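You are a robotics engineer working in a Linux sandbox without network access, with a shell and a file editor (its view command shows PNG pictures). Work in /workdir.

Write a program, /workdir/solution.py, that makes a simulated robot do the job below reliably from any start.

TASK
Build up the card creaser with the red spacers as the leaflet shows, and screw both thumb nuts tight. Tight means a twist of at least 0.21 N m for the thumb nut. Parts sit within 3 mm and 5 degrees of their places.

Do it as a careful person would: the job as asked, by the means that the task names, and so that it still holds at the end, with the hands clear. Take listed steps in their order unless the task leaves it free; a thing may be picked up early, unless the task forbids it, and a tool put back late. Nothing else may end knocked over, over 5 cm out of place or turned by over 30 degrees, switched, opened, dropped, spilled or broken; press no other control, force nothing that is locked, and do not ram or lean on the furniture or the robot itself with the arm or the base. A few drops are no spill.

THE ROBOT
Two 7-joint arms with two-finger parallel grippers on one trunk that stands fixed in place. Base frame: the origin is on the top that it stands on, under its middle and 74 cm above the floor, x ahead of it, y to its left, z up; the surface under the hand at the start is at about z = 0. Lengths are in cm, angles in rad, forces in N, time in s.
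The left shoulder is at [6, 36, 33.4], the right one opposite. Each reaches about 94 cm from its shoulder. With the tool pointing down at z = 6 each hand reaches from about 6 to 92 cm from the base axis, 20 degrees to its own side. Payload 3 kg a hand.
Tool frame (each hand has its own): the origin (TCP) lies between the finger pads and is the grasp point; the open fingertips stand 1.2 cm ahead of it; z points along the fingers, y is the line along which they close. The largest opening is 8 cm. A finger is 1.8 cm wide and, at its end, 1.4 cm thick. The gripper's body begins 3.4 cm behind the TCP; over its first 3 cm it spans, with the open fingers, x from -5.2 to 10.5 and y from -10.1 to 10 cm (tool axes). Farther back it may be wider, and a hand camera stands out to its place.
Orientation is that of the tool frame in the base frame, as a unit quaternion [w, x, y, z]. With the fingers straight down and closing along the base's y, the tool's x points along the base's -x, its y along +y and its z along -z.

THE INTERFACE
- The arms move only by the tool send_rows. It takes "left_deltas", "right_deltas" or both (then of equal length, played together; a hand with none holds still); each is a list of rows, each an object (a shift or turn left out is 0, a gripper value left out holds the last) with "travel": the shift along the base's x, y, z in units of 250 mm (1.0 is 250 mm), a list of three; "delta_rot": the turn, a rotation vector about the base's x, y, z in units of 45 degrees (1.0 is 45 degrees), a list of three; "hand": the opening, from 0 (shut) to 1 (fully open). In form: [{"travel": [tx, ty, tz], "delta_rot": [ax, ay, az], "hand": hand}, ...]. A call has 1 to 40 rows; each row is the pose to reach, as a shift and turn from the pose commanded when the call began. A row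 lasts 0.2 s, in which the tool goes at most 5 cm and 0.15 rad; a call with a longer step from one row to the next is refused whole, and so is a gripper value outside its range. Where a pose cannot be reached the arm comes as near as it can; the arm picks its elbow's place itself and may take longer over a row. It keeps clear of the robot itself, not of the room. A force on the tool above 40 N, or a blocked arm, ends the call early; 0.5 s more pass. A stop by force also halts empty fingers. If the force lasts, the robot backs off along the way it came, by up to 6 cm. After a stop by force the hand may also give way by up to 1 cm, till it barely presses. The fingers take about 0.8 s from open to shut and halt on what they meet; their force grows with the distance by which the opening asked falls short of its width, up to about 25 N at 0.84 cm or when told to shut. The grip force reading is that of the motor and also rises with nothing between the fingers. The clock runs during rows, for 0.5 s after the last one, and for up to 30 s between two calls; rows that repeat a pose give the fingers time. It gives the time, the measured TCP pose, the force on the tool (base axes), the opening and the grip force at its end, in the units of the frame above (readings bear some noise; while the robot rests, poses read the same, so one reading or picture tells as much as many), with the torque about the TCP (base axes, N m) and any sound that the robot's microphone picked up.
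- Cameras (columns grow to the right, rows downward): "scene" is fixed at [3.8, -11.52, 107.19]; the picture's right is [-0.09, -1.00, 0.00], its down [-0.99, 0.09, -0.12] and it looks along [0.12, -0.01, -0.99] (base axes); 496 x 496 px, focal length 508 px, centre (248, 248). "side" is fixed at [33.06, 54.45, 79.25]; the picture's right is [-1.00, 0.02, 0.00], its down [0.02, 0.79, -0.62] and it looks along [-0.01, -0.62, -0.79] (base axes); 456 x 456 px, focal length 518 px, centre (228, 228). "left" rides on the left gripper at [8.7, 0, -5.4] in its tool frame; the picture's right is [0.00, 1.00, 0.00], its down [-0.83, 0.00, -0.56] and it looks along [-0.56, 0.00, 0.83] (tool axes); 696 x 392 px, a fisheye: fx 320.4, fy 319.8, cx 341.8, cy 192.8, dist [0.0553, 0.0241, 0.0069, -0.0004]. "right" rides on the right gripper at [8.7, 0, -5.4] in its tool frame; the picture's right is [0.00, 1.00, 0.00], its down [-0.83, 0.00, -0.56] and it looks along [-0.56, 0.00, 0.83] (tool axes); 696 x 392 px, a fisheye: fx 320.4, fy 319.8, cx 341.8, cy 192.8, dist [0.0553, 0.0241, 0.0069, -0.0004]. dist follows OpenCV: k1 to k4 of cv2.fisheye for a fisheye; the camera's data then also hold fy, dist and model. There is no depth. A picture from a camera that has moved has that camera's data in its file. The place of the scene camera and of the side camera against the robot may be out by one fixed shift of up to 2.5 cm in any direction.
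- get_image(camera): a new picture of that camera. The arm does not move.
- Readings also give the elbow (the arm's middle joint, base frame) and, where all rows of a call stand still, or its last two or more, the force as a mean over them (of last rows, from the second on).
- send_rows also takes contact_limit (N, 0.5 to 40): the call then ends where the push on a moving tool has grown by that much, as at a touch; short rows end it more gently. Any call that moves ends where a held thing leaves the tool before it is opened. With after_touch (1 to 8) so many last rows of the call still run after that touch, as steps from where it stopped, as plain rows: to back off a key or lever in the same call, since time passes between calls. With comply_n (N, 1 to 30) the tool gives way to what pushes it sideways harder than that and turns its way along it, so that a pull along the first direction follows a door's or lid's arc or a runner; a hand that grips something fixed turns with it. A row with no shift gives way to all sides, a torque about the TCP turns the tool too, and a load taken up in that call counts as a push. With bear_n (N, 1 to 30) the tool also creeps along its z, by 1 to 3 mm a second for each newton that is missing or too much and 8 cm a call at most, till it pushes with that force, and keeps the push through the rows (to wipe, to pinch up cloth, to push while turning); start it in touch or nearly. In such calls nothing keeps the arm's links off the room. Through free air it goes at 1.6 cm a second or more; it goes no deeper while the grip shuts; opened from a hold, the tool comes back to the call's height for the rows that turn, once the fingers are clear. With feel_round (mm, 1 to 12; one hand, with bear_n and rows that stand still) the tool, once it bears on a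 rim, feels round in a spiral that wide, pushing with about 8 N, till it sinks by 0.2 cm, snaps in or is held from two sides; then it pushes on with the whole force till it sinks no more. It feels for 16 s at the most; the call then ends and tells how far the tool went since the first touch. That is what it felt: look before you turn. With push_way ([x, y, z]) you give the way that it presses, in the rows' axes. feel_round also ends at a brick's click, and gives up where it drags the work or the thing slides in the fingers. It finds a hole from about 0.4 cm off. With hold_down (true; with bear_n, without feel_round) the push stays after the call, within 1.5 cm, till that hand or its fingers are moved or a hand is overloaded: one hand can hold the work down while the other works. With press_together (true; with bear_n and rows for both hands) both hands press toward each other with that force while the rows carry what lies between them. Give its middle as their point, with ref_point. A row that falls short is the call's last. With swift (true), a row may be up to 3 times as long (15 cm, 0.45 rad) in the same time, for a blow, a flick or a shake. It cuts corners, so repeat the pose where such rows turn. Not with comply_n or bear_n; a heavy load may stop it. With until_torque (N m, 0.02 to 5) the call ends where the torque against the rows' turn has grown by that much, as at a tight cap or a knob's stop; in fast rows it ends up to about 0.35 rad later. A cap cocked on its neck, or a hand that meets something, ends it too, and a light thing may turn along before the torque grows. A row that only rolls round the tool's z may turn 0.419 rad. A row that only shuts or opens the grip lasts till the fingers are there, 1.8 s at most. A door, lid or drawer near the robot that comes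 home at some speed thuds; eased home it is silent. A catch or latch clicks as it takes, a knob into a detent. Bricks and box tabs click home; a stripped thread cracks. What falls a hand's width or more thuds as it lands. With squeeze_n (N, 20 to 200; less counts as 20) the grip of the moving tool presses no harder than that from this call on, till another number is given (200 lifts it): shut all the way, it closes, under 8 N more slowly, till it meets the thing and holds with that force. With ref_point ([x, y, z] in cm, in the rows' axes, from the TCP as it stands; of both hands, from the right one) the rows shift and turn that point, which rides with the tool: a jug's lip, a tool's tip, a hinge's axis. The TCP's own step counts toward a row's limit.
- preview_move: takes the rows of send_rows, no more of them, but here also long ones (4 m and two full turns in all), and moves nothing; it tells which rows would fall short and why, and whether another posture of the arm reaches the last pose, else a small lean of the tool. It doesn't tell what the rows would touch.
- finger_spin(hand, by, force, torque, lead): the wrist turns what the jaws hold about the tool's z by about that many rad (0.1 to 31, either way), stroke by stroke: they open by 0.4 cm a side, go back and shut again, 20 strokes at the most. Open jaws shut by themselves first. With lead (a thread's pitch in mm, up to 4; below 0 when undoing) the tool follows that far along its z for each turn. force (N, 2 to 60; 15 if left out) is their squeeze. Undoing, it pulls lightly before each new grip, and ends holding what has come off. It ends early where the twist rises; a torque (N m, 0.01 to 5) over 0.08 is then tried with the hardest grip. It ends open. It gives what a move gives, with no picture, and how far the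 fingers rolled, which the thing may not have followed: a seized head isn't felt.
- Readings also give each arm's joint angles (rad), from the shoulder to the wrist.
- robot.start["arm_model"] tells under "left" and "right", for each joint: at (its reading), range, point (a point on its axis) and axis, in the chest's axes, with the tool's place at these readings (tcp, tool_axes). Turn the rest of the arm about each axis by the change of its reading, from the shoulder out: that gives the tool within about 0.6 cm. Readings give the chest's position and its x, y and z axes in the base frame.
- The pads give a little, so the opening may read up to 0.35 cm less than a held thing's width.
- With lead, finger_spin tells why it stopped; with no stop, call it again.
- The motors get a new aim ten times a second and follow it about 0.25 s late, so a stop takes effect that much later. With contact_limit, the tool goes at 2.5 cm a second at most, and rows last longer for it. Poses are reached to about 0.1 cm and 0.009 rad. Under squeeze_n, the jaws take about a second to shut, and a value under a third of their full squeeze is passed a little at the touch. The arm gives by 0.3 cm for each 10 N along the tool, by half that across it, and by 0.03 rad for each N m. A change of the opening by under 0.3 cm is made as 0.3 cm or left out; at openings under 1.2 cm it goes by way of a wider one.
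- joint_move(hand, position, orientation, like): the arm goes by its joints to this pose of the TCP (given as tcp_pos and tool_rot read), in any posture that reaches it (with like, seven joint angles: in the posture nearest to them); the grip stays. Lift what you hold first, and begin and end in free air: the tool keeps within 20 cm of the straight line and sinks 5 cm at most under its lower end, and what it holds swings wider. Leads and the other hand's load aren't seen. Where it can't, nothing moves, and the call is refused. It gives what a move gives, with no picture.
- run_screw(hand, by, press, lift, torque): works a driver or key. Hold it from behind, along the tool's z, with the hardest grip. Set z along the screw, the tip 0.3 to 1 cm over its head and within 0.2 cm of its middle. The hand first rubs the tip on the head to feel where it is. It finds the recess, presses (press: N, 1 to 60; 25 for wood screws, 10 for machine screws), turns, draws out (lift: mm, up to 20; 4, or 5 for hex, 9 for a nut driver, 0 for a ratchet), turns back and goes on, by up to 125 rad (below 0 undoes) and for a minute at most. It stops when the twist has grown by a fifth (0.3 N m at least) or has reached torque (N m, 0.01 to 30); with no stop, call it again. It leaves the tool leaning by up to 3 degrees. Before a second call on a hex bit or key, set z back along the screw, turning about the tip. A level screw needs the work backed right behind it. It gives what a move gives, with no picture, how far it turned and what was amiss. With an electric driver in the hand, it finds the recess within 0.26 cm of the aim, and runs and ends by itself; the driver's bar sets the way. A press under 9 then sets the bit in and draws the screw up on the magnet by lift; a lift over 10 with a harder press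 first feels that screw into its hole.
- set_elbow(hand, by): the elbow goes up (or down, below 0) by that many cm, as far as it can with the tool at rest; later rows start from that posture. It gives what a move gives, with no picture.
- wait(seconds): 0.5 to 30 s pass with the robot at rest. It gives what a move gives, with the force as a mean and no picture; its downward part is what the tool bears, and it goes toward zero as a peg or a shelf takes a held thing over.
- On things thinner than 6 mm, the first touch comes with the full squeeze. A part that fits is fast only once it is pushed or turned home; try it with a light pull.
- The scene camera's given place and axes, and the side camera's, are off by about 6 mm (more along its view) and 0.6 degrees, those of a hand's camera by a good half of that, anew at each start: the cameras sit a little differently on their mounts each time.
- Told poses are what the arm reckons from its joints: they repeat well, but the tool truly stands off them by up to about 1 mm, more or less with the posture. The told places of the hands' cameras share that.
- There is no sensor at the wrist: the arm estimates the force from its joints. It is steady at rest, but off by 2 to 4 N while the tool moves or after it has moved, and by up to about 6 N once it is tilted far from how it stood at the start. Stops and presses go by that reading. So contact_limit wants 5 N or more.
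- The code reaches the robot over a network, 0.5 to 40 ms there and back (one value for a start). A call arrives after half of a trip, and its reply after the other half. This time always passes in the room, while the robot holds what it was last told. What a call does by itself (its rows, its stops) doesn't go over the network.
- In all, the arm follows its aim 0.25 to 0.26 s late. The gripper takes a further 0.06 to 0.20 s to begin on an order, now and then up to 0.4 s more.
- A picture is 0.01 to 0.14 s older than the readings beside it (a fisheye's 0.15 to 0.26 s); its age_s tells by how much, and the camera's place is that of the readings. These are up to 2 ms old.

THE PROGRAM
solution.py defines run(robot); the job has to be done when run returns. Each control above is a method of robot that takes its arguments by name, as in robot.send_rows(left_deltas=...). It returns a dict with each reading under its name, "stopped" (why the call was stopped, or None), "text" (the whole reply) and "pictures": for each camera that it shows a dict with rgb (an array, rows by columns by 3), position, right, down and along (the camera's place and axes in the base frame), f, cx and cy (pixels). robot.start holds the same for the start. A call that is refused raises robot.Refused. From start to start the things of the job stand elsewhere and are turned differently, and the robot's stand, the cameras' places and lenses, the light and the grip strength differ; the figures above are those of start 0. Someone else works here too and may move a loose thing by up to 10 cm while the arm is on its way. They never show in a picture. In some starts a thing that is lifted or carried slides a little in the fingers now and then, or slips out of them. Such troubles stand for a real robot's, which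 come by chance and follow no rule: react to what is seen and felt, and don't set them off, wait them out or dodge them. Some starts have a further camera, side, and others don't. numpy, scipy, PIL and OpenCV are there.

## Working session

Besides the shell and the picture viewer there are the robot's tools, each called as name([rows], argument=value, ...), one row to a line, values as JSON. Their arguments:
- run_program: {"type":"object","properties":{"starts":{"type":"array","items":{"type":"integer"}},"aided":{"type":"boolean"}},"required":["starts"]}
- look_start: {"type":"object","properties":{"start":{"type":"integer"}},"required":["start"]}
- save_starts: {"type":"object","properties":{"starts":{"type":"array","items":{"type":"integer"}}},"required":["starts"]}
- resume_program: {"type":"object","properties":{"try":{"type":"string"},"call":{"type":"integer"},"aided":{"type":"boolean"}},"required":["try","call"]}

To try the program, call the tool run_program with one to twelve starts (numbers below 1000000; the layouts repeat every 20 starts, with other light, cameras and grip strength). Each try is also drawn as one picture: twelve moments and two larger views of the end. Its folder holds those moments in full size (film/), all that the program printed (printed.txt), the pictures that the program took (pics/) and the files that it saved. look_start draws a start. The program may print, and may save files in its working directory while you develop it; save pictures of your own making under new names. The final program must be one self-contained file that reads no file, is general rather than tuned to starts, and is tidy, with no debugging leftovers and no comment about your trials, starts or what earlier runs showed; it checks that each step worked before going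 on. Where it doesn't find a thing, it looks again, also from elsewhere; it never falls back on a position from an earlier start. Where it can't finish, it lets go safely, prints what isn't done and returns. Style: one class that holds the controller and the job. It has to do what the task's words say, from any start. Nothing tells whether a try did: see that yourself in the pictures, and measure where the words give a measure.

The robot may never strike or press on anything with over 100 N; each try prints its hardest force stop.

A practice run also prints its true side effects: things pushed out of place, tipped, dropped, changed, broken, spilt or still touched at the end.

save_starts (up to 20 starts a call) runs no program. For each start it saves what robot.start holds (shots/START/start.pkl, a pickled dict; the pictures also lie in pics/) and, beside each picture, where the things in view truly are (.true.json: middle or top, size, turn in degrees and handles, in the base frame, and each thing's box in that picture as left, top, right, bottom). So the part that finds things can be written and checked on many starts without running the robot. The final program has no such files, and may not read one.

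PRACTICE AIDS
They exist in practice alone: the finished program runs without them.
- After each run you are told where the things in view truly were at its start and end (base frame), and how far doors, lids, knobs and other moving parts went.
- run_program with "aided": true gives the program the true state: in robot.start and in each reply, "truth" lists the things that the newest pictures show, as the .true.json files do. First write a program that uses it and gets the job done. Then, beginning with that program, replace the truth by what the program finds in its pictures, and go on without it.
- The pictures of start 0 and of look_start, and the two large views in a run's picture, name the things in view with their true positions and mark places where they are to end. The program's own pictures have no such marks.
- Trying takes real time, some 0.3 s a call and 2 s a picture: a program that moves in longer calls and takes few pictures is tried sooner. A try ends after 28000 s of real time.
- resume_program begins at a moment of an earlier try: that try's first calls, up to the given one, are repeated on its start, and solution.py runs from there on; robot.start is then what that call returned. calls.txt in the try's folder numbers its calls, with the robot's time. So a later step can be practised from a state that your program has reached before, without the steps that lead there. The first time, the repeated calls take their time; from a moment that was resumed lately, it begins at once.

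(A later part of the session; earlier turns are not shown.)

View /workdir/v/a.png

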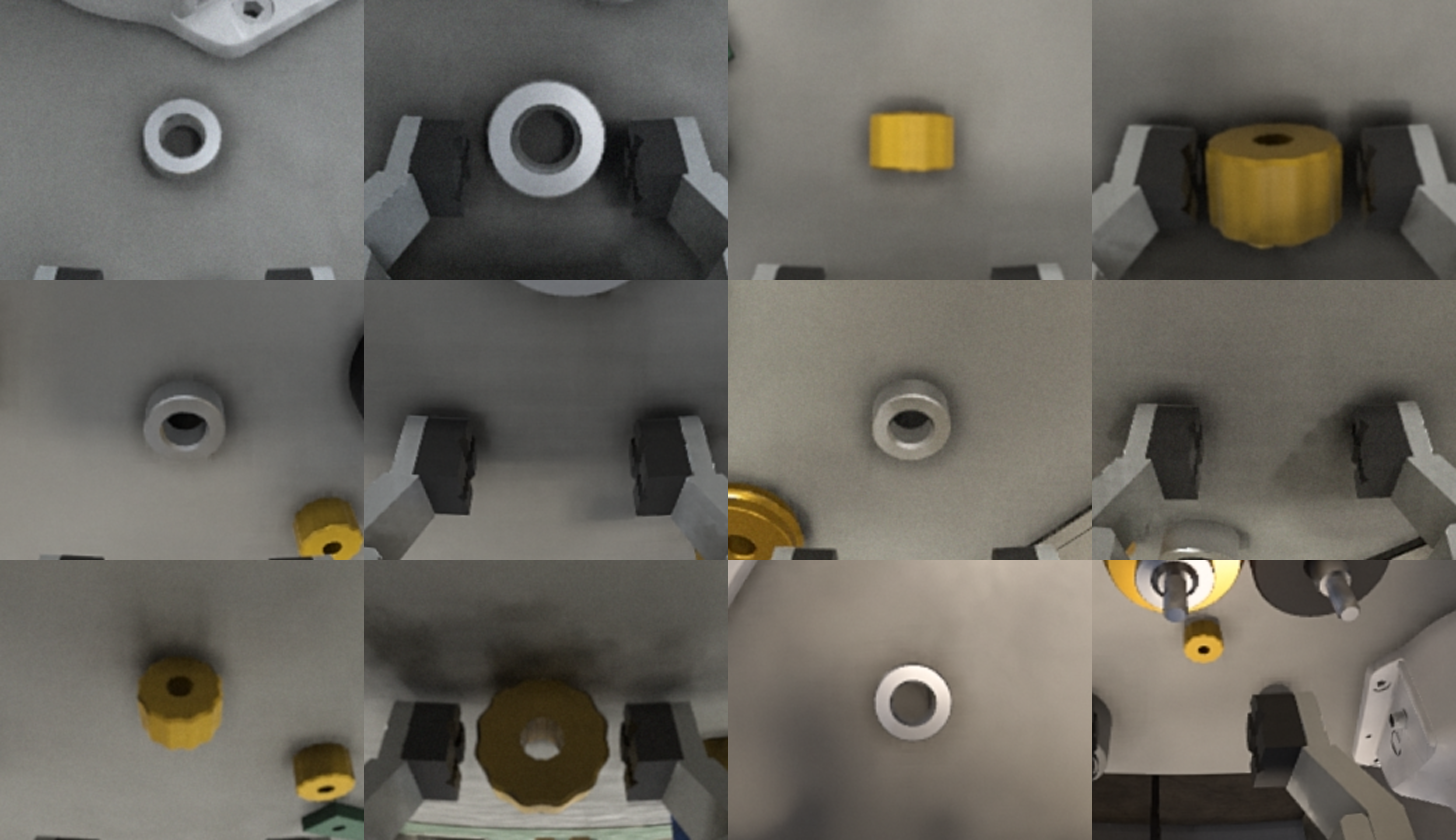

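```bash
cd /workdir; ls; wc -l src/*.py; cat solution.py; cat build.sh ed1.py
```

```text
__pycache__
basepos.py
bases.json
build.sh
camlib.py
core.py
dev.py
devlib.py
ed1.py
ed10.py
ed11.py
ed12.py
ed2.py
ed3.py
ed4.py
ed5.py
ed6.py
ed7.py
ed8.py
ed9.py
exp1.py
exp10.py
exp2.py
exp3.py
exp4.py
exp5.py
exp6.py
exp7.py
exp8.py
exp9.py
fallback1.py
fitplate.py
kin.py
mksurv.py
mont.py
o0.pkl
o1.pkl
o1.txt
o2.txt
off.py
oracle_in.pkl
ov.py
pics
plantest.py
prof.py
rec.py
runs
short.sh
shots
solution.py
src
start0
surv
t1.py
t10.py
t11.py
t12.py
t13.py
t14.py
t15.py
t16.py
t17.py
t18.py
t19.py
t2.py
t20.py
t21.py
t22.py
t23.py
t24.py
t25.py
t26.py
t27.py
t28.py
t29.py
t3.py
t30.py
t31.py
t32.py
t33.py
t4.py
t5.py
t6.py
t7.py
t8.py
t9.py
tri.py
truth.py
v
vis.py
x.pkl
  108 src/00_head.py
  283 src/10_motion.py
  236 src/20_vision.py
   89 src/25_find.py
  263 src/30_plan.py
  111 src/35_survey.py
  329 src/40_job.py
 1419 total
import sys; sys.path.insert(0,'/workdir')
import dev,exp10
def run(robot): dev.main(robot,exp10.T)
cat src/*.py > core.py
import re,glob
def find(test):
    fs=[f for f in sorted(glob.glob('src/*.py')) if test(open(f).read())]; assert len(fs)==1,fs; return fs[0]
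def sub(*x):
    a,b=x[-2:]
    try: f=find(lambda s:a in s)
    except AssertionError as e: raise SystemExit(f'sub {a!r} {e}')
    s=open(f).read(); assert s.count(a)==1,(f,a,s.count(a)); open(f,'w').write(s.replace(a,b))
def method(*x):
    name,new=x[-2:]; f=find(lambda s:'    def '+name+'(' in s)
    s=open(f).read(); m=re.search(r'^(    @\w+\n)?    def '+name+r'\(.*?(?=^\n*    (?:def |@|# -----)|^\n*def |^\n*\Z)',s,re.S|re.M); assert m,name
    open(f,'w').write(s[:m.start()]+new.strip('\n')+('\n' if new.strip() else '')+s[m.end()+(0 if new.strip() else 1):])
```

```bash
cd /workdir; cat src/00_head.py src/10_motion.py
```

```text
"""Builds up the card creaser as its leaflet shows and tightens both thumb nuts.

Lengths are in cm, angles in rad and forces in N, all in the robot's base frame.
"""
from contextlib import suppress
from itertools import islice, product
from types import SimpleNamespace as Record

import cv2
import numpy as np
from scipy.optimize import least_squares
from scipy.spatial.transform import Rotation

# The leaflet's steps: what goes on the shaft at the yellow dot and on the one at the black dot.
STEPS = [("collar", "collar"), ("wheel", "roller"), ("spacer", "spacer"), ("wheel", "roller"),
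         ("collar", "collar"), ("bridge",), ("nut", "nut")]

# Half the width between the jaws, half the length, height, radii of end face and bore, height of the grip, colour.
KINDS = {
    "collar": Record(radius=1.4, reach=1.4, height=1.2, rim=1.38, bore=0.76, grip=1.35, colour="steel"),
    "wheel": Record(radius=2.8, reach=2.8, height=1.6, rim=2.55, bore=0.76, grip=1.35, colour="yellow"),
    "roller": Record(radius=2.8, reach=2.8, height=1.6, rim=2.78, bore=0.76, grip=1.35, colour="black"),
    "spacer": Record(radius=1.3, reach=1.3, height=4.8, rim=1.29, bore=0.72, grip=4.2, colour="red"),
    "short spacer": Record(radius=1.3, reach=1.3, height=3.2, rim=1.29, bore=0.72, grip=2.6, colour="blue"),
    "bridge": Record(radius=1.5, reach=4.7, height=1.0, rim=1.5, bore=0.46, grip=1.35, colour="green"),
    "nut": Record(radius=1.4, reach=1.4, height=1.8, rim=1.36, bore=0.42, grip=1.7, colour="yellow"),
}
BRIDGE_HOLE = 0.46
# The turned parts' upper halves, as radius and height from the bore outward.
PROFILES = {
    "collar": [(0.72, 0.48), (0.84, 0.6), (1.34, 0.6), (1.4, 0.54)],
    "wheel": [(0.72, 0.68), (0.84, 0.8), (2.44, 0.8), (2.5, 0.74), (2.5, 0.21), (2.8, 0.01)],
    "roller": [(0.72, 0.68), (0.84, 0.8), (2.68, 0.8), (2.8, 0.68)],
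    "spacer": [(0.72, 2.28), (0.84, 2.4), (1.24, 2.4), (1.3, 2.34)],
    "short spacer": [(0.72, 1.48), (0.84, 1.6), (1.24, 1.6), (1.3, 1.54)],
    "nut": [(0.4, 0.89), (0.41, 0.9), (1.3, 0.9), (1.36, 0.82)],
}
THREAD = Record(pitch_mm=1.25, roll=36, twist=0.26, stroke=1.1)

# The creaser's base in its own frame: y runs from the black dot's shaft to the yellow dot's.
PLATE = np.array([4.905, 7.40, 1.4])
SHAFT_Y = 2.85
SHAFT_SHOULDER, SHAFT_TIP = 11.7, 13.6
DOT = Record(x=-3.895, radius=0.59)
SCREW = Record(y=8.67, z=0.72, radius=0.495)
LEAFLET = Record(half_width=21.0, height=26.5, lean=0.55)

# The gripper as boxes in the tool frame (x, y, z from and to): palm, motor, camera, camera stalk.
HAND_BOXES = np.array([[-2.2, 2.2, -10.2, 10.2, -10.5, -3.4], [-5.2, -2.0, -1.9, 1.9, -8.0, -4.1],
                       [6.6, 10.7, -1.9, 1.9, -7.6, -3.3], [2.0, 8.0, -0.8, 0.8, -10.0, -5.5]])
CORNERS = np.array([corner for box in HAND_BOXES for corner in product(*box.reshape(3, 2))])
PAD = Record(ahead=1.2, half_width=0.9)
# How far down a part's side the pads must reach: on a creasing wheel, past its ridge.
LEAST_BITE, WHEEL_BITE = 0.55, 1.05
# A finger's thickness, with the stretch of the tool's z over which it holds.
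FINGER = [(1.4, -0.7, 1.2), (2.0, -2.0, -0.7), (2.6, -3.4, -2.0)]
JAW_PLAY = 1.0
# How far a fit may shift and turn a part: about the axes of the tool that holds it, and when it has fallen.
IN_PADS = [0.2, 0.05, 0.2, 0, 0.1, 0]
ANY_POSE = [0.3, 0.3, 0.3, 0.2, 0.2, 0.2]
APPROACH = 7.0
# How far the robot keeps a hand off the foot and the column of its own arm and of the other one.
OWN_GUARD, OTHER_GUARD = (2.0, 1.8), (2.8, 4.2)
# Leans of the tool for parts that it cannot reach from straight above.
TILTS = np.radians([0, -20, -10, 12, 24, 35, 45])
FINE_TILTS = np.radians([0, -24, -21, -18, -14, -10, -5, 8, 16, 24, 32, 40, 45, 48, 51, 60])
# Searches for a grip: the leans, whether in fine steps and off the middle, the elbow's swings, and the least room
# to spare toward things and toward the robot's guards.
FROM_ABOVE = Record(tilts=[0.0], fine=False, swings=[0], least=(0, 0.6))
WIDER_SEARCHES = [Record(tilts=TILTS, fine=False, swings=[0], least=(0, 0)),
                  Record(tilts=FINE_TILTS, fine=True, swings=[0], least=(0, -0.6)),
                  Record(tilts=TILTS, fine=False, swings=[0.5, -0.5, 1, -1], least=(0, 0))]
LAST_SEARCH = Record(tilts=FINE_TILTS, fine=True, swings=[0, 0.5, -0.5], least=(-0.25, -1.2))
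AMPLE_GAP = 0.5
# The leans in which the tool sets a part down, and how far a part may lean then and still come to rest as meant.
RELEASE_TILTS, SAFE_LEAN = np.radians(np.arange(-27, 56)), np.radians(19)
# The ways in which a part can rest, the best first. Only a nut has a wrong way up: its thread does not catch then.
STANDING, LYING, UPSIDE_DOWN = range(3)
SIDE = {"left": 1, "right": -1}
UP = np.array([0.0, 0.0, 1.0])

# Poses of the left hand (x, y, z, yaw and tilt in degrees); the right hand takes their mirror images.
PARK = (37, 46, 46, 0, 0)
OPEN_AIR = (32, 8, 30, 0, 0)
LOOKOUTS = [(36, 24, 34, 0, 20), (26, 6, 34, -180, 10), (20, -8, 34, -90, 20)]
MORE_LOOKOUTS = [(13, -9, 34, -90, 10), (42, 2, 36, 0, 25), (40, 40, 34, -180, 5)]
# Places of the tool beside the base, in its own x and y, from which its camera still has the base in view.
VIEW_SHIFTS = np.array([(0, 0), (6, 0), (0, 6), (0, -6), (6, 6), (6, -6), (12, 0), (6, 12), (6, -12)])

# The table as a grid of cells for plan views, and the least step in colour that counts as an edge.
CELL = 0.2
GRID = np.stack(np.meshgrid(np.arange(-6, 68, CELL), np.arange(-64, 64, CELL), indexing="ij"), -1)
EDGE_CONTRAST = 0.09
CREASE = 0.5
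# The least merit of a part in a survey, from close by and on its seat, and what is taken off for an unusual pose.
LEAST_MERIT, CLOSE_MERIT, SEAT_MERIT = 0.6, 0.45, 0.33
PROPPED_DOUBT = 0.03

# Where to try a part next that does not go on its shaft, in the tool's x and y.
NUDGES = [(0, 0), (0, 0), (0.15, 0), (-0.15, 0), (0, 0.15), (0, -0.15), (0.3, 0), (-0.3, 0)]
FITTING_PUSH = 9
TRIES = 12


class Setback(Exception):
    """A step did not work out as planned."""


class Refusal(Setback):
    """A move cannot be made."""


class CreaserBuilder:
    """The controller and the job."""

    def __init__(self, robot):
        self.robot = robot
        self.state = dict(robot.start)
        self.arms = robot.start["arm_model"]
        self.chest = np.array(robot.start["chest position"], float)
        self.commanded = {hand: self.pose(hand) for hand in SIDE}
        self.mounts = {hand: np.zeros(6) for hand in SIDE}
        self.parts = []
        self.base = None
        self.leaflet = None
        self.seats = []
        self.aims = {}
        self.held = None
        self.last_kind = None
        self.turned_down = []
        self.phantoms = []
        self.in_doubt = True
        self.setbacks = 0
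        self.parked = {hand: self.arm_balls(hand, self.inverse(hand, *(value[None] for value in self.post(hand, PARK)))[0])[0]
                       for hand in SIDE}

    # ---------------------------------------------------------------- geometry

    @staticmethod
    def turn(axis, angle):
        """Rotation matrices about a vector, for one angle or an array of them."""
        return Rotation.from_rotvec(np.multiply.outer(angle, np.asarray(axis, float))).as_matrix()

    @classmethod
    def tool_axes(cls, yaw, tilt=0.0):
        """The tool pointing down, leant about its closing line (camera side up) and turned about z."""
        return cls.turn(UP, yaw) @ cls.turn([0, 1, 0], tilt) @ np.diag([-1.0, 1.0, -1.0])

    @staticmethod
    def heading(direction):
        return np.arctan2(direction[..., 1], direction[..., 0])

    # ---------------------------------------------------------------- the arms' model

    def forward(self, hand, joints):
        """Points and axes of all joints, and the tool's pose, for each row of joint angles."""
        arm = self.arms[hand]
        axes = np.tile(np.eye(3), (len(joints), 1, 1))
        origin = np.tile(self.chest, (len(joints), 1))
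        points, lines = [], []
        for point, line, angle in zip(np.array(arm["point"]), np.array(arm["axis"]), (joints - arm["at"]).T):
            points.append(axes @ point + origin)
            lines.append(axes @ line)
            axes = axes @ self.turn(line / np.linalg.norm(line), angle)
            origin = points[-1] - axes @ point
        return (np.stack(points, 1), np.stack(lines, 1), axes @ arm["tcp"] + origin,
                axes @ np.transpose(arm["tool_axes"]))

    def inverse(self, hand, places, axes, swing=0.0, start=None):
        """Joint angles for tool poses with the elbow swung out by a set angle, and which of them are reached."""
        low, high = np.transpose(self.arms[hand]["range"]) + [[0.06], [-0.06]]
        if start is None:
            bearing = self.heading(places - 20 * axes[:, :, 2] - self.forward(hand, np.zeros((1, 7)))[0][0, 1])
            roll = SIDE[hand] * (self.heading(axes[:, :, 1]) - np.pi / 2 - bearing)
            start = np.tile([0.0, 0.3, 0.0, 2.2, 0.0, 1.0, 0.0], (len(places), 1))
            start[:, 0] = -SIDE[hand] * bearing
            start[:, 2] = swing
            start[:, 6] = (roll + 1.25 * np.pi) % (2 * np.pi) - 1.25 * np.pi
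        joints = start
        for _ in range(20):
            points, lines, tcp, tool = self.forward(hand, joints)
            error = np.hstack([(places - tcp) / 30, Rotation.from_matrix(axes @ tool.swapaxes(1, 2)).as_rotvec()])
            if np.abs(error).max() < 1e-4:
                break
            rates = np.concatenate([np.cross(lines, tcp[:, None] - points) / 30, lines], 2)
            rates[:, 2] = 0
            step = (rates @ np.linalg.solve(rates.swapaxes(1, 2) @ rates + 1e-3 * np.eye(6), error[..., None]))[..., 0]
            joints = np.clip(joints + step / np.maximum(1, np.abs(step).max(1, keepdims=True) / 0.5), low, high)
        return joints, np.linalg.norm(error, axis=1) < 3e-3

    def arm_balls(self, hand, joints):
        """Balls (x, y, z, radius) that cover an arm: six for the upper arm, then elbow to wrist, then the hand."""
        points, lines, tcp, tool = self.forward(hand, joints)
        shoulder, upper, elbow, wrist = points[:, 1], points[:, 2], points[:, 3], points[:, 4]
        forearm = lines[:, 4] * np.sign(np.sum(lines[:, 4] * (wrist - elbow), 1, keepdims=True))
        balls = [(shoulder + k * lines[:, 1], 6) for k in (-7, 0, 7)]
        balls += [(shoulder + k * (upper - shoulder), 6) for k in (0.25, 0.5, 0.75)]
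        balls += [(elbow + k * lines[:, 3], 6) for k in (-5.5, 0, 5.5)]
        balls += [(wrist - back * forearm - SIDE[hand] * aside * lines[:, 5], radius) for back, aside, radius in
                  [(32, 0, 6), (26, 0, 6), (20, 0, 6), (14, 6, 4.5), (7, 8.5, 4.5), (0, 8, 5.5), (0, 0, 5.3)]]
        balls += [(tcp + tool @ place, radius) for place, radius in
                  [([0, 0, -25.2], 4.5), ([0, 0, -20.7], 5), ([0, 0, -14.5], 4.8), ([-4.5, 4.5, -12.5], 3),
                   ([0, 0, -2], 11)]]
        return np.stack([np.c_[centre, np.full(len(joints), radius)] for centre, radius in balls], 1)

    @staticmethod
    def trunk_balls(hand=None, share=1.0):
        """Balls that cover the camera post and the arms' feet, with a share of the guard that a hand must keep."""
        balls = [(0, 0, z, radius) for z, radius in [(0.5, 4.5), (2, 4.5), (3.5, 4.6), (7, 2.6)]]
        balls += [(x, y, 9.65, 1) for x in np.arange(6.3, -8, -1) for y in (-1.75, -0.9, 0, 0.9, 1.75) if x > 5 or abs(y) > 1]
        balls += [(-0.37 * k, 0, 10 + k, 2.7 if k < 12 else 4.5) for k in range(0, 70, 4)]
        for arm, y in zip(SIDE, (36, -36)):
            foot, column = (0, 0) if hand is None else OWN_GUARD if arm == hand else OTHER_GUARD
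            feet = [(6, y, 1, 7.5), (6, y, 7, 6.8), (-2, y, 6, 6.5)]
            feet += [(x, y + aside, 1.5, 6) for x in (-3, 2) for aside in (-3.5, 3.5)]
            balls += [(*place, radius + share * foot) for *place, radius in feet]
            balls += [(6, y, z, 6 + share * column) for z in (14, 20, 26, 33)]
        return np.array(balls, float)

    @staticmethod
    def box_gap(places, axes, boxes, balls):
        """For each tool pose, the least distance from boxes in the tool frame to any ball."""
        local = ((balls[:, :3] - places[:, None]) @ axes).astype(np.float32)
        gaps = [np.linalg.norm(np.maximum(np.maximum(box[0::2] - local, local - box[1::2]), 0), axis=2)
                for box in np.asarray(boxes, np.float32)]
        return (np.min(gaps, 0) - balls[:, 3]).min(1, initial=np.inf)

    @staticmethod
    def finger_boxes(opening):
        return [[-0.95, 0.95, *sorted([side * opening / 2, side * (opening / 2 + thick)]), back, front]
                for side in (1, -1) for thick, back, front in FINGER]

    def hand_gap(self, places, axes, opening, balls):
        """The room that the gripper has to spare beyond its margins, for each tool pose."""
        return np.minimum(self.box_gap(places, axes, HAND_BOXES, balls) - 0.4,
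                          2 * (self.box_gap(places, axes, self.finger_boxes(opening), balls) - 0.1))

    def arm_gap(self, hand, joints, balls):
        """The room that the arm has to spare from elbow to wrist, for each row of joint angles."""
        arm = self.arm_balls(hand, joints)[:, 6:-1]
        gaps = np.linalg.norm(arm[:, :, None, :3] - balls[:, :3], axis=3) - arm[:, :, None, 3] - balls[:, 3]
        return np.minimum(gaps.min((1, 2)), (arm[..., 2] - arm[..., 3]).min(1)) - 0.5

    # ---------------------------------------------------------------- moving

    @staticmethod
    def other(hand):
        return "right" if hand == "left" else "left"

    def call(self, control, **arguments):
        try:
            reply = getattr(self.robot, control)(**arguments)
        except self.robot.Refused as refusal:
            raise Refusal(f"the robot refused {control}: {refusal}") from None
        self.state.update(reply)
        if self.held is not None and "left the tool" in (reply.get("stopped") or ""):
            self.commanded[self.held.hand] = self.pose(self.held.hand)
            raise self.loss()
        return reply

    def loss(self):
        """Notes that the held part is gone, and takes the hand off the shaft if it is over one."""
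        kind, hand = self.held.kind, self.held.hand
        self.in_doubt = True
        self.let_go()
        if min(np.linalg.norm((self.pose(hand)[0] - self.shaft(side))[:2]) for side in (0, 1)) < 3.5:
            self.rise(hand)
        return Setback(f"the {kind} slipped out of the fingers")

    def pose(self, hand):
        w, x, y, z = self.state[hand + "_tool_rot"]
        return np.array(self.state[hand + "_tcp_pos"], float), Rotation.from_quat([x, y, z, w]).as_matrix()

    def joints(self, hand):
        return np.array(self.state[hand + "_joint angles"], float)

    def opening(self, hand):
        return self.state[hand + "_opening"]

    def rows(self, hand, place, axes=None, step=2.5, roll=0.12):
        """Rows that lead in a straight line from the pose last commanded to a new one."""
        origin, tool = self.commanded[hand]
        turn = np.zeros(3) if axes is None else Rotation.from_matrix(axes @ tool.T).as_rotvec()
        angle = np.linalg.norm(turn) + 1e-9
        count = min(40, int(max(np.linalg.norm(place - origin) / step, angle / roll)) + 1)
        return [{"travel": ((place - origin) * k / count / 25).tolist(),
                 "delta_rot": (turn * min(1, roll * k / angle) / (np.pi / 4)).tolist()} for k in range(1, count + 1)]

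    def move(self, hand, place, axes=None, step=2.5, roll=0.12, **options):
        """Moves in a straight line and returns why the move was stopped, if it was."""
        rows = self.rows(hand, place, axes, step, roll)
        stopped = self.call("send_rows", **{hand + "_deltas": rows}, **options)["stopped"]
        self.note_command(hand, place, self.commanded[hand][1] if axes is None else axes, stopped)
        return stopped

    def preview(self, hand, rows):
        return self.call("preview_move", **{hand + "_deltas": rows})["text"]

    def note_command(self, hand, place, axes, stopped):
        """Keeps the commanded pose, which the arm follows more steadily than corrections from its readings."""
        arrived = not stopped and np.linalg.norm(self.pose(hand)[0] - place) < 0.4
        self.commanded[hand] = (place, axes) if arrived else self.pose(hand)

    def set_jaws(self, hand, opening):
        self.call("send_rows", **{hand + "_deltas": [{"hand": float(np.clip(opening / 8, 0, 1))}]})

    def swing_to(self, hand, joints, place=None, axes=None):
        """Goes by the joints, in legs short enough to stay on the path that was checked."""
        start = self.joints(hand)
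        legs = int(np.abs(joints - start)[:6].max() / 0.8) + 1
        for leg, like in enumerate(np.linspace(start, joints, legs + 1)[1:], 1):
            tcp, tool = (value[0] for value in self.forward(hand, like[None])[2:])
            if leg == legs and place is not None:
                tcp, tool = place, axes
            x, y, z, w = Rotation.from_matrix(tool).as_quat().tolist()
            stopped = self.call("joint_move", hand=hand, position=tcp.tolist(), orientation=[w, x, y, z],
                                like=like.tolist())["stopped"]
            self.note_command(hand, tcp, tool, stopped)
            if stopped:
                raise Setback(f"the {hand} arm was stopped on its way: {stopped}")

    def obstacles(self, hand, room, other_arm):
        """What a hand has to keep clear of, and what its arm has to."""
        return [np.vstack([room, self.trunk_balls(hand, share), other_arm + [0, 0, 0, share * OTHER_GUARD[1]]])
                for share in (1, 0.45)]

    def routes(self, hand, joints, place, axes):
        """Lists of postures on clear ways to a pose: directly, or up and toward the open, across and down again."""
        other = self.other(hand)
        for_hand, for_arm = self.obstacles(hand, self.room_balls(), self.arm_balls(other, self.joints(other)[None])[0])
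        boxes = [*HAND_BOXES, *self.finger_boxes(self.opening(hand)), *self.load_boxes(hand)]
        origin, tool = self.pose(hand)
        ends, places = np.array([self.joints(hand), joints]), np.array([origin, place])
        narrow = []
        for pull, height in product((0, 0.35, 0.7), (0, 14, 22, 30, 38)):
            raised = places + pull * (self.post(hand, OPEN_AIR)[0] - places) * [1, 1, 0]
            raised[:, 2] = np.maximum(raised[:, 2], height)
            above, reached = self.inverse(hand, raised, np.array([tool, axes]), start=ends)
            postures = [ends[0], *above[reached & (np.linalg.norm(raised - places, axis=1) > 1)], ends[1]]
            path = np.vstack([np.linspace(a, b, int(np.abs(b - a).max() / 0.06) + 2)
                              for a, b in zip(postures, postures[1:])])
            tcp, tools = self.forward(hand, path)[2:]
            gaps = np.minimum.reduce([self.box_gap(tcp, tools, boxes, for_hand), self.arm_gap(hand, path, for_arm),
                                      tcp[:, 2] - (5 if self.leaflet else LEAFLET.height + 2)])
            apart = np.minimum(*[np.linalg.norm((tcp - end)[:, :2], axis=1) for end in (tcp[0], tcp[-1])])
            spare = (gaps - np.minimum(2, min(gaps[0], gaps[-1], 1.0) - 0.3 + 0.25 * apart)).min()
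            if spare >= 0:
                yield postures[1:]
            elif gaps.min() > min(gaps[0], gaps[-1], 0.6) - 0.3:
                narrow.append((spare, postures[1:]))
        for _, postures in sorted(narrow, key=lambda way: -way[0]):
            yield postures

    def travel(self, hand, place, axes, joints=None):
        """Takes the tool through free air to a pose, by another way if the robot refuses one."""
        if joints is None:
            (joints,), (reached,) = self.inverse(hand, place[None], axes[None])
            if not reached:
                raise Setback(f"the {hand} hand does not reach {np.round(place)}")
        for skipped in (0, 1, 3, 6):
            postures = next(islice(self.routes(hand, joints, place, axes), skipped, None), None)
            if postures is None:
                break
            try:
                for posture in postures[:-1]:
                    self.swing_to(hand, posture)
                self.swing_to(hand, joints, place, axes)
            except Refusal:
                continue
            if np.linalg.norm(self.pose(hand)[0] - place) < 1:
                return
        raise Refusal(f"the {hand} arm has no clear way to {np.round(place)}")

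    def post(self, hand, post):
        """One of the fixed poses for parking and looking, on a hand's own side."""
        x, y, z, yaw, tilt = post
        return np.array([x, SIDE[hand] * y, z], float), self.tool_axes(np.radians(SIDE[hand] * yaw), np.radians(tilt))

    def take_post(self, hand, post):
        place, axes = self.post(hand, post)
        here, tool = self.pose(hand)
        if np.linalg.norm(here - place) > 0.5 or np.abs(tool - axes).max() > 0.05:
            self.travel(hand, place, axes)

    def make_way_for(self, hand):
        self.take_post(self.other(hand), PARK)

    def park(self):
        for hand in sorted(SIDE, key=lambda hand: -SIDE[hand] * self.pose(hand)[0][1]):
            self.take_post(hand, PARK)
```

```bash
cd /workdir; cat src/40_job.py
```

```text
    # ---------------------------------------------------------------- handling parts

    def approach(self, way):
        """Takes the tool to where it looks at a grip from, or sets a part down from."""
        self.make_way_for(way.hand)
        try:
            self.travel(way.hand, way.place - APPROACH * way.axes[:, 2], way.axes, way.joints)
        except Refusal:
            self.turned_down.append(way)
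            raise

    def lower(self, way, place, axes):
        """Feels its way from there to the table, if the robot agrees, and returns how far it fell short."""
        if "every row is in reach" not in self.preview(way.hand, self.rows(way.hand, place, axes, step=0.4)):
            self.turned_down.append(way)
            raise Setback(f"the {way.hand} hand cannot get down to {np.round(place)}")
        for _ in range(2):
            self.move(way.hand, place, axes, step=0.4, contact_limit=8)
            short = np.linalg.norm(self.pose(way.hand)[0] - place)
            if short < 0.25:
                break
        return short

    def back_off(self, hand):
        place, axes = self.commanded[hand]
        self.move(hand, place - APPROACH * axes[:, 2], step=1.5)

    def check_hold(self):
        """Makes sure that the jaws still stand at the width of the part that they took."""
        if abs(self.opening(self.held.hand) - self.held.width) > 0.5:
            raise self.loss()

    def take(self, part, grip):
        """Closes the jaws on a part and notes how it sits between them."""
        hand, self.last_kind = grip.hand, part.kind
        loose = 0 if self.upright(part) else 0.1
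        turns = [loose, loose, 0.1 if part.kind == "bridge" else loose]
        self.set_jaws(hand, grip.opening)
        self.approach(grip)
        far = self.look(hand)
        seen = self.seek(far, part, [0.3, 0.3, loose, *turns], [(x, y, 0) for x in (0, 0.5, -0.5) for y in (0, 0.5, -0.5)])
        if seen.merit < CLOSE_MERIT:
            self.in_doubt = True
            self.turned_down.append(grip)
            self.phantoms.append(part.centre)
            raise Setback(f"the {part.kind} is no longer where it was")
        turn = self.turn(UP, (self.bearing(seen) - self.bearing(part) + np.pi / 2) % np.pi - np.pi / 2)
        short = self.lower(grip, seen.centre + turn @ (grip.place - part.centre), turn @ grip.axes)
        self.in_doubt = True
        near = self.look(hand)
        seen = self.fit([far, near], seen, [0.2, 0.2, 0.1, *turns], (6, 3, 2))
        if short > 0.25 or self.fit([near], seen, [0.2, 0.2, 0.2, *turns], (6, 3, 2)).agreement[0] < 0.4:
            self.turned_down.append(grip)
            self.back_off(hand)
            raise Setback(f"the {part.kind} is not between the fingers")
        self.set_jaws(hand, 0)
        view = self.look(hand)
        if abs(self.opening(hand) - (grip.opening - JAW_PLAY)) > 0.5:
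            self.turned_down.append(grip)
            self.set_jaws(hand, grip.opening)
            self.back_off(hand)
            raise Setback(f"the jaws did not close on the {part.kind}")
        place, axes = self.pose(hand)
        seen.centre = seen.centre - axes[:, 1] * ((seen.centre - place) @ axes[:, 1])
        gripped = self.fit([view], seen, [0.1, 0.1, loose, *turns], (6, 3, 2))
        self.held = Record(kind=part.kind, hand=hand, centre=((seen.centre + gripped.centre) / 2 - place) @ axes,
                           axes=axes.T @ gripped.axes, width=grip.opening - JAW_PLAY, agreement=gripped.agreement[0])
        self.parts = [other for other in self.parts if other is not part]
        self.in_doubt = False

    def inspect_hold(self):
        """Looks whether the held part has slid in the fingers, and notes where it is now."""
        held = self.held
        view = self.look(held.hand)
        self.check_hold()
        place, axes = self.pose(held.hand)
        expected = Record(kind=held.kind, centre=place + axes @ held.centre, axes=axes @ held.axes)

        def moved(seen):
            return np.linalg.norm(seen.centre - expected.centre) > 0.2 or np.abs(seen.axes - expected.axes).max() > 0.025

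        seen = self.fit([view], expected, [0, 0.05, 0.2, 0, 0.1, 0], (6, 3, 2), axes)
        if moved(seen) or abs((seen.centre - expected.centre) @ axes[:, 2]) > 0.08 or seen.agreement[0] < 0.8 * held.agreement:
            shifts = [(x, 0, z) for x in (0, 0.35, -0.35) for z in (0, 0.3, 0.6, 0.9, -0.3)]
            seen = self.seek(view, expected, IN_PADS, shifts, axes)
            held.centre, held.axes = (seen.centre - place) @ axes, axes.T @ seen.axes

    def let_go(self):
        held, self.held = self.held, None
        self.set_jaws(held.hand, held.width + JAW_PLAY)

    def set_down(self):
        """Puts the held part on a free spot and looks where it has come to rest."""
        self.inspect_hold()
        way, moved = self.open_spot()
        self.approach(way)
        self.lower(way, way.place, way.axes)
        self.check_hold()
        self.let_go()
        self.parts.append(moved)
        self.back_off(way.hand)
        shifts = [(x, y, 0) for x in np.linspace(-1.8, 1.8, 7) for y in (0, 0.6, -0.6)]
        turning = 0.1 * (moved.kind == "bridge" or not self.upright(moved))
        seen = self.seek(self.look(way.hand), moved, [0.3, 0.3, 0, 0, 0, turning], shifts, self.turn(UP, way.yaw))
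        if seen.merit < CLOSE_MERIT:
            self.in_doubt = True
            raise Setback(f"the {moved.kind} is not where it was put")
        moved.centre, moved.axes = seen.centre, seen.axes

    def bring_out(self, part, grip):
        """Moves a part that lies awkwardly to an open spot, and turns it toward standing as it should."""
        self.take(part, grip)
        self.back_off(grip.hand)
        self.set_down()

    def clear_tight_spots(self):
        """Brings out the parts that the growing stacks would shut in, and those that the robot barely gets at."""
        for part in list(self.parts):
            if (part.kind == "short spacer" or len(self.turned_down) > 2 or self.over(part, self.next_seat())
                    or self.ready(part, finished=True)):
                continue
            later = self.awkward_grip(part, finished=True)
            if later is None or later.gap < AMPLE_GAP:
                now = self.awkward_grip(part)
                if now is not None and (later is None or later.guard < AMPLE_GAP or now.gap > later.gap + 0.05):
                    self.bring_out(part, now)

    def fetch(self, seat):
        """Takes hold of a part for a seat from straight above, bringing one out or turning it first if need be."""
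        for _ in range(4):
            parts = [part for part in self.parts if part.kind == seat.kind]
            parts = [part for part in parts if self.over(part, seat)] or parts
            ways = [(part, grip) for part in parts if self.stance(part.kind, part.axes[2, 2]) == STANDING
                    for grip in self.grips(part, self.fitters(seat.sides))[:1]]
            if ways:
                part, grip = max(ways, key=lambda way: min(way[1].gap, 0.8)
                                 - 0.05 * np.linalg.norm(way[0].centre - seat.centre))
                self.take(part, grip)
                return part
            ways = [(part, grip) for part in parts for grip in [self.awkward_grip(part)] if grip is not None]
            if not ways:
                self.turned_down, self.in_doubt = [], True
                raise Setback(f"no hand gets at a {seat.kind}" if parts else f"no {seat.kind} is to be seen")
            self.bring_out(*max(ways, key=lambda way: way[1].score))
        raise Setback(f"no {seat.kind} can be taken from above")

    @staticmethod
    def over(part, seat):
        return np.linalg.norm((part.centre - seat.centre)[:2]) < 0.6

    # ---------------------------------------------------------------- building

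    def seated_pose(self, seat):
        """The tool's pose with the held part on its seat."""
        held = self.held
        axes = self.fitting_axes(held.hand)
        axes = self.levelled(axes @ held.axes) @ held.axes.T
        if seat.kind == "bridge":
            skew = self.heading(seat.axes[:, 0]) - self.heading(axes @ held.axes[:, 0])
            axes = self.turn(UP, (skew + np.pi / 2) % np.pi - np.pi / 2) @ axes
        return seat.centre + self.aim(held.hand, seat) - axes @ held.centre, axes

    def aim(self, hand, seat):
        return np.mean([self.aims[hand, side] for side in seat.sides], 0)

    def start_thread(self, hand):
        """Turns the held nut a little while bearing on the stud, and tells by a light pull whether it has caught."""
        rows = [{"delta_rot": [0, 0, -k / 8]} for k in range(1, 9)]
        self.call("send_rows", **{hand + "_deltas": rows}, bear_n=4)
        self.commanded[hand] = self.pose(hand)
        return self.move(hand, self.pose(hand)[0] + 0.6 * UP, step=0.06, contact_limit=7) is not None

    def thread_on(self, seat):
        """Lowers the held part onto its shaft as far as the gripper can follow, trying round about if it is blocked."""
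        hand = self.held.hand
        foot = seat.centre[2] - KINDS[seat.kind].height / 2
        place, axes = self.seated_pose(seat)
        self.travel(hand, place + (SHAFT_TIP + 2 - foot) * UP, axes)
        for nudge in NUDGES:
            self.inspect_hold()
            if abs(self.level_tilt(self.held.axes)) > (0.04 if seat.kind == "nut" else 0.15):
                raise Setback(f"the {seat.kind} has turned in the fingers")
            place, axes = self.seated_pose(seat)
            place = place + axes[:, :2] @ nudge
            self.swing_to(hand, self.joints(hand), place + (SHAFT_TIP + 1 - foot) * UP, axes)
            lowest = SHAFT_TIP + 0.5 + HAND_BOXES[0, 5] + 7 * abs(axes[2, 0])
            self.move(hand, np.r_[place[:2], max(place[2], lowest)], step=0.13, contact_limit=FITTING_PUSH)
            self.check_hold()
            reached = foot + self.pose(hand)[0][2] - place[2]
            slid_on = reached < max(foot + 0.35, SHAFT_SHOULDER - 0.5)
            if slid_on if seat.kind != "nut" else not slid_on and self.start_thread(hand):
                return
            self.move(hand, place + (SHAFT_TIP + 1.5 - foot) * UP, step=0.5, contact_limit=15)
            if slid_on:
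                self.held.axes = self.held.axes * [1, -1, -1]
                raise Setback("the nut slides over the thread, so it is upside down")
        raise Setback(f"the {seat.kind} does not go on its shaft")

    def rise(self, hand):
        """Takes the tool straight up, clear of the shafts."""
        place = self.commanded[hand][0]
        self.move(hand, np.r_[place[:2], max(place[2], SHAFT_TIP + 5)], step=1.5)

    def inspect_seat(self, hand, seat):
        """Looks at a seat from two sides, and gives the part that is on it or is stuck above it, if there is one."""
        expected = seat.centre + self.aim(hand, seat)
        self.make_way_for(hand)
        views = []
        for axes in self.turn(UP, SIDE[hand] * np.radians([0, -90, 90])) @ self.fitting_axes(hand):
            if len(views) < 2:
                with suppress(Refusal):
                    self.travel(hand, expected * [1, 1, 0] + (SHAFT_TIP + 5) * UP, axes)
                    views.append(self.look(hand))
        if not views:
            raise Setback(f"the seat of the {seat.kind} cannot be looked at")
        foot = seat.centre[2] - KINDS[seat.kind].height / 2
        guesses = [Record(kind=seat.kind, centre=expected + lift * UP, axes=seat.axes)
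                   for lift in (0, 0.4, SHAFT_SHOULDER - foot, SHAFT_TIP - foot) if lift >= 0]
        fits = [self.fit(views, guess, [0.1, 0.1, 0.2, 0, 0, 0], (6, 3, 2)) for guess in guesses]
        for part in fits:
            part.merit = np.mean([self.merit(view, part) for view in views])
            part.seated = abs(part.centre[2] - expected[2]) < 0.4
        best = max(fits, key=lambda part: part.merit + 0.1 * part.seated)
        return best if best.merit > SEAT_MERIT else None

    def lean_on_nut(self, hand, seat):
        """Turns a nut in slow strokes that are long enough for the pads to slide over its ribs."""
        place = seat.centre + self.aim(hand, seat) + (KINDS["nut"].grip - KINDS["nut"].height / 2) * UP
        for start in (0.6, 0.45, 0.3):
            axes = self.turn(UP, start) @ self.fitting_axes(hand)
            self.move(hand, place, axes)
            self.set_jaws(hand, 0)
            self.move(hand, place, self.turn(UP, -THREAD.stroke) @ axes, roll=0.05, contact_limit=20)
            self.set_jaws(hand, 2 * KINDS["nut"].radius + JAW_PLAY)

    def tighten(self, hand, seat):
        """Runs a nut down until the twist rises, leans on it, and makes sure that it then takes the twist at once."""
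        rolled, leant = 0.0, False
        for _ in range(7):
            reply = self.call("finger_spin", hand=hand, by=float(np.clip(THREAD.roll - rolled, 4, 18)),
                              lead=THREAD.pitch_mm, torque=THREAD.twist)
            self.commanded[hand] = self.pose(hand)
            rolled += reply.get("fingers rolled", 0)
            if "twist" in (reply["stopped"] or ""):
                if leant:
                    return
                self.lean_on_nut(hand, seat)
                leant = True
        raise Setback("the nut does not get tight")

    def fill(self, seat):
        """Puts a part on its seat and makes sure that it is there."""
        part = self.fetch(seat)
        hand = self.held.hand
        if not (seat.kind == "nut" and self.over(part, seat) and self.start_thread(hand)):
            self.back_off(hand)
            self.thread_on(seat)
        self.in_doubt = True
        try:
            if seat.kind == "nut":
                self.held = None
                self.tighten(hand, seat)
        finally:
            self.held = None
            self.set_jaws(hand, max(self.opening(hand), 2 * KINDS[seat.kind].radius + JAW_PLAY))
            self.rise(hand)
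        part = self.inspect_seat(hand, seat)
        if part is None or not part.seated:
            raise Setback(f"the {seat.kind} is not on its seat")
        seat.filled, self.in_doubt = True, False

    def next_seat(self):
        return next((seat for seat in self.seats if not seat.filled), None)

    def take_stock(self):
        """Finds out how things stand, at the start and after a setback: on the table, and on the next seat."""
        started = bool(self.seats)
        self.park()
        self.survey()
        seat = self.next_seat()
        if started and seat is not None and seat.kind in self.missing():
            part = self.inspect_seat(self.fitters(seat.sides)[0], seat)
            if part is not None and part.seated and seat.kind != "nut":
                seat.filled = True
            elif part is not None:
                self.parts.append(part)
        self.in_doubt = False
        self.clear_tight_spots()

    def recover(self):
        """Frees the hand after a setback: a part that is still held is stood on the table."""
        if self.held is not None:
            self.set_down()

    def withdraw(self):
        """Leaves the hands empty and clear. A part without a free spot is lowered where it is and let go."""
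        try:
            self.recover()
        except Setback:
            if self.held is not None:
                hand = self.held.hand
                with suppress(Setback):
                    self.move(hand, self.pose(hand)[0] * [1, 1, 0], step=0.5, contact_limit=8)
                    self.let_go()
                    self.back_off(hand)
        with suppress(Setback):
            self.park()

    def build(self):
        while self.setbacks < TRIES and not (self.seats and self.seats[-1].filled):
            try:
                self.recover()
                if self.in_doubt:
                    self.take_stock()
                self.fill(self.next_seat())
                self.setbacks = 0
            except Setback as setback:
                print(f"Setback: {setback}.")
                self.setbacks += 1
        self.withdraw()
        undone = [seat.kind for seat in self.seats if not seat.filled]
        if undone or not self.seats:
            print("Not done:", ", ".join(undone) or "anything")
        else:
            print("The creaser is built and both nuts are tight.")


def run(robot):
    CreaserBuilder(robot).build()
```

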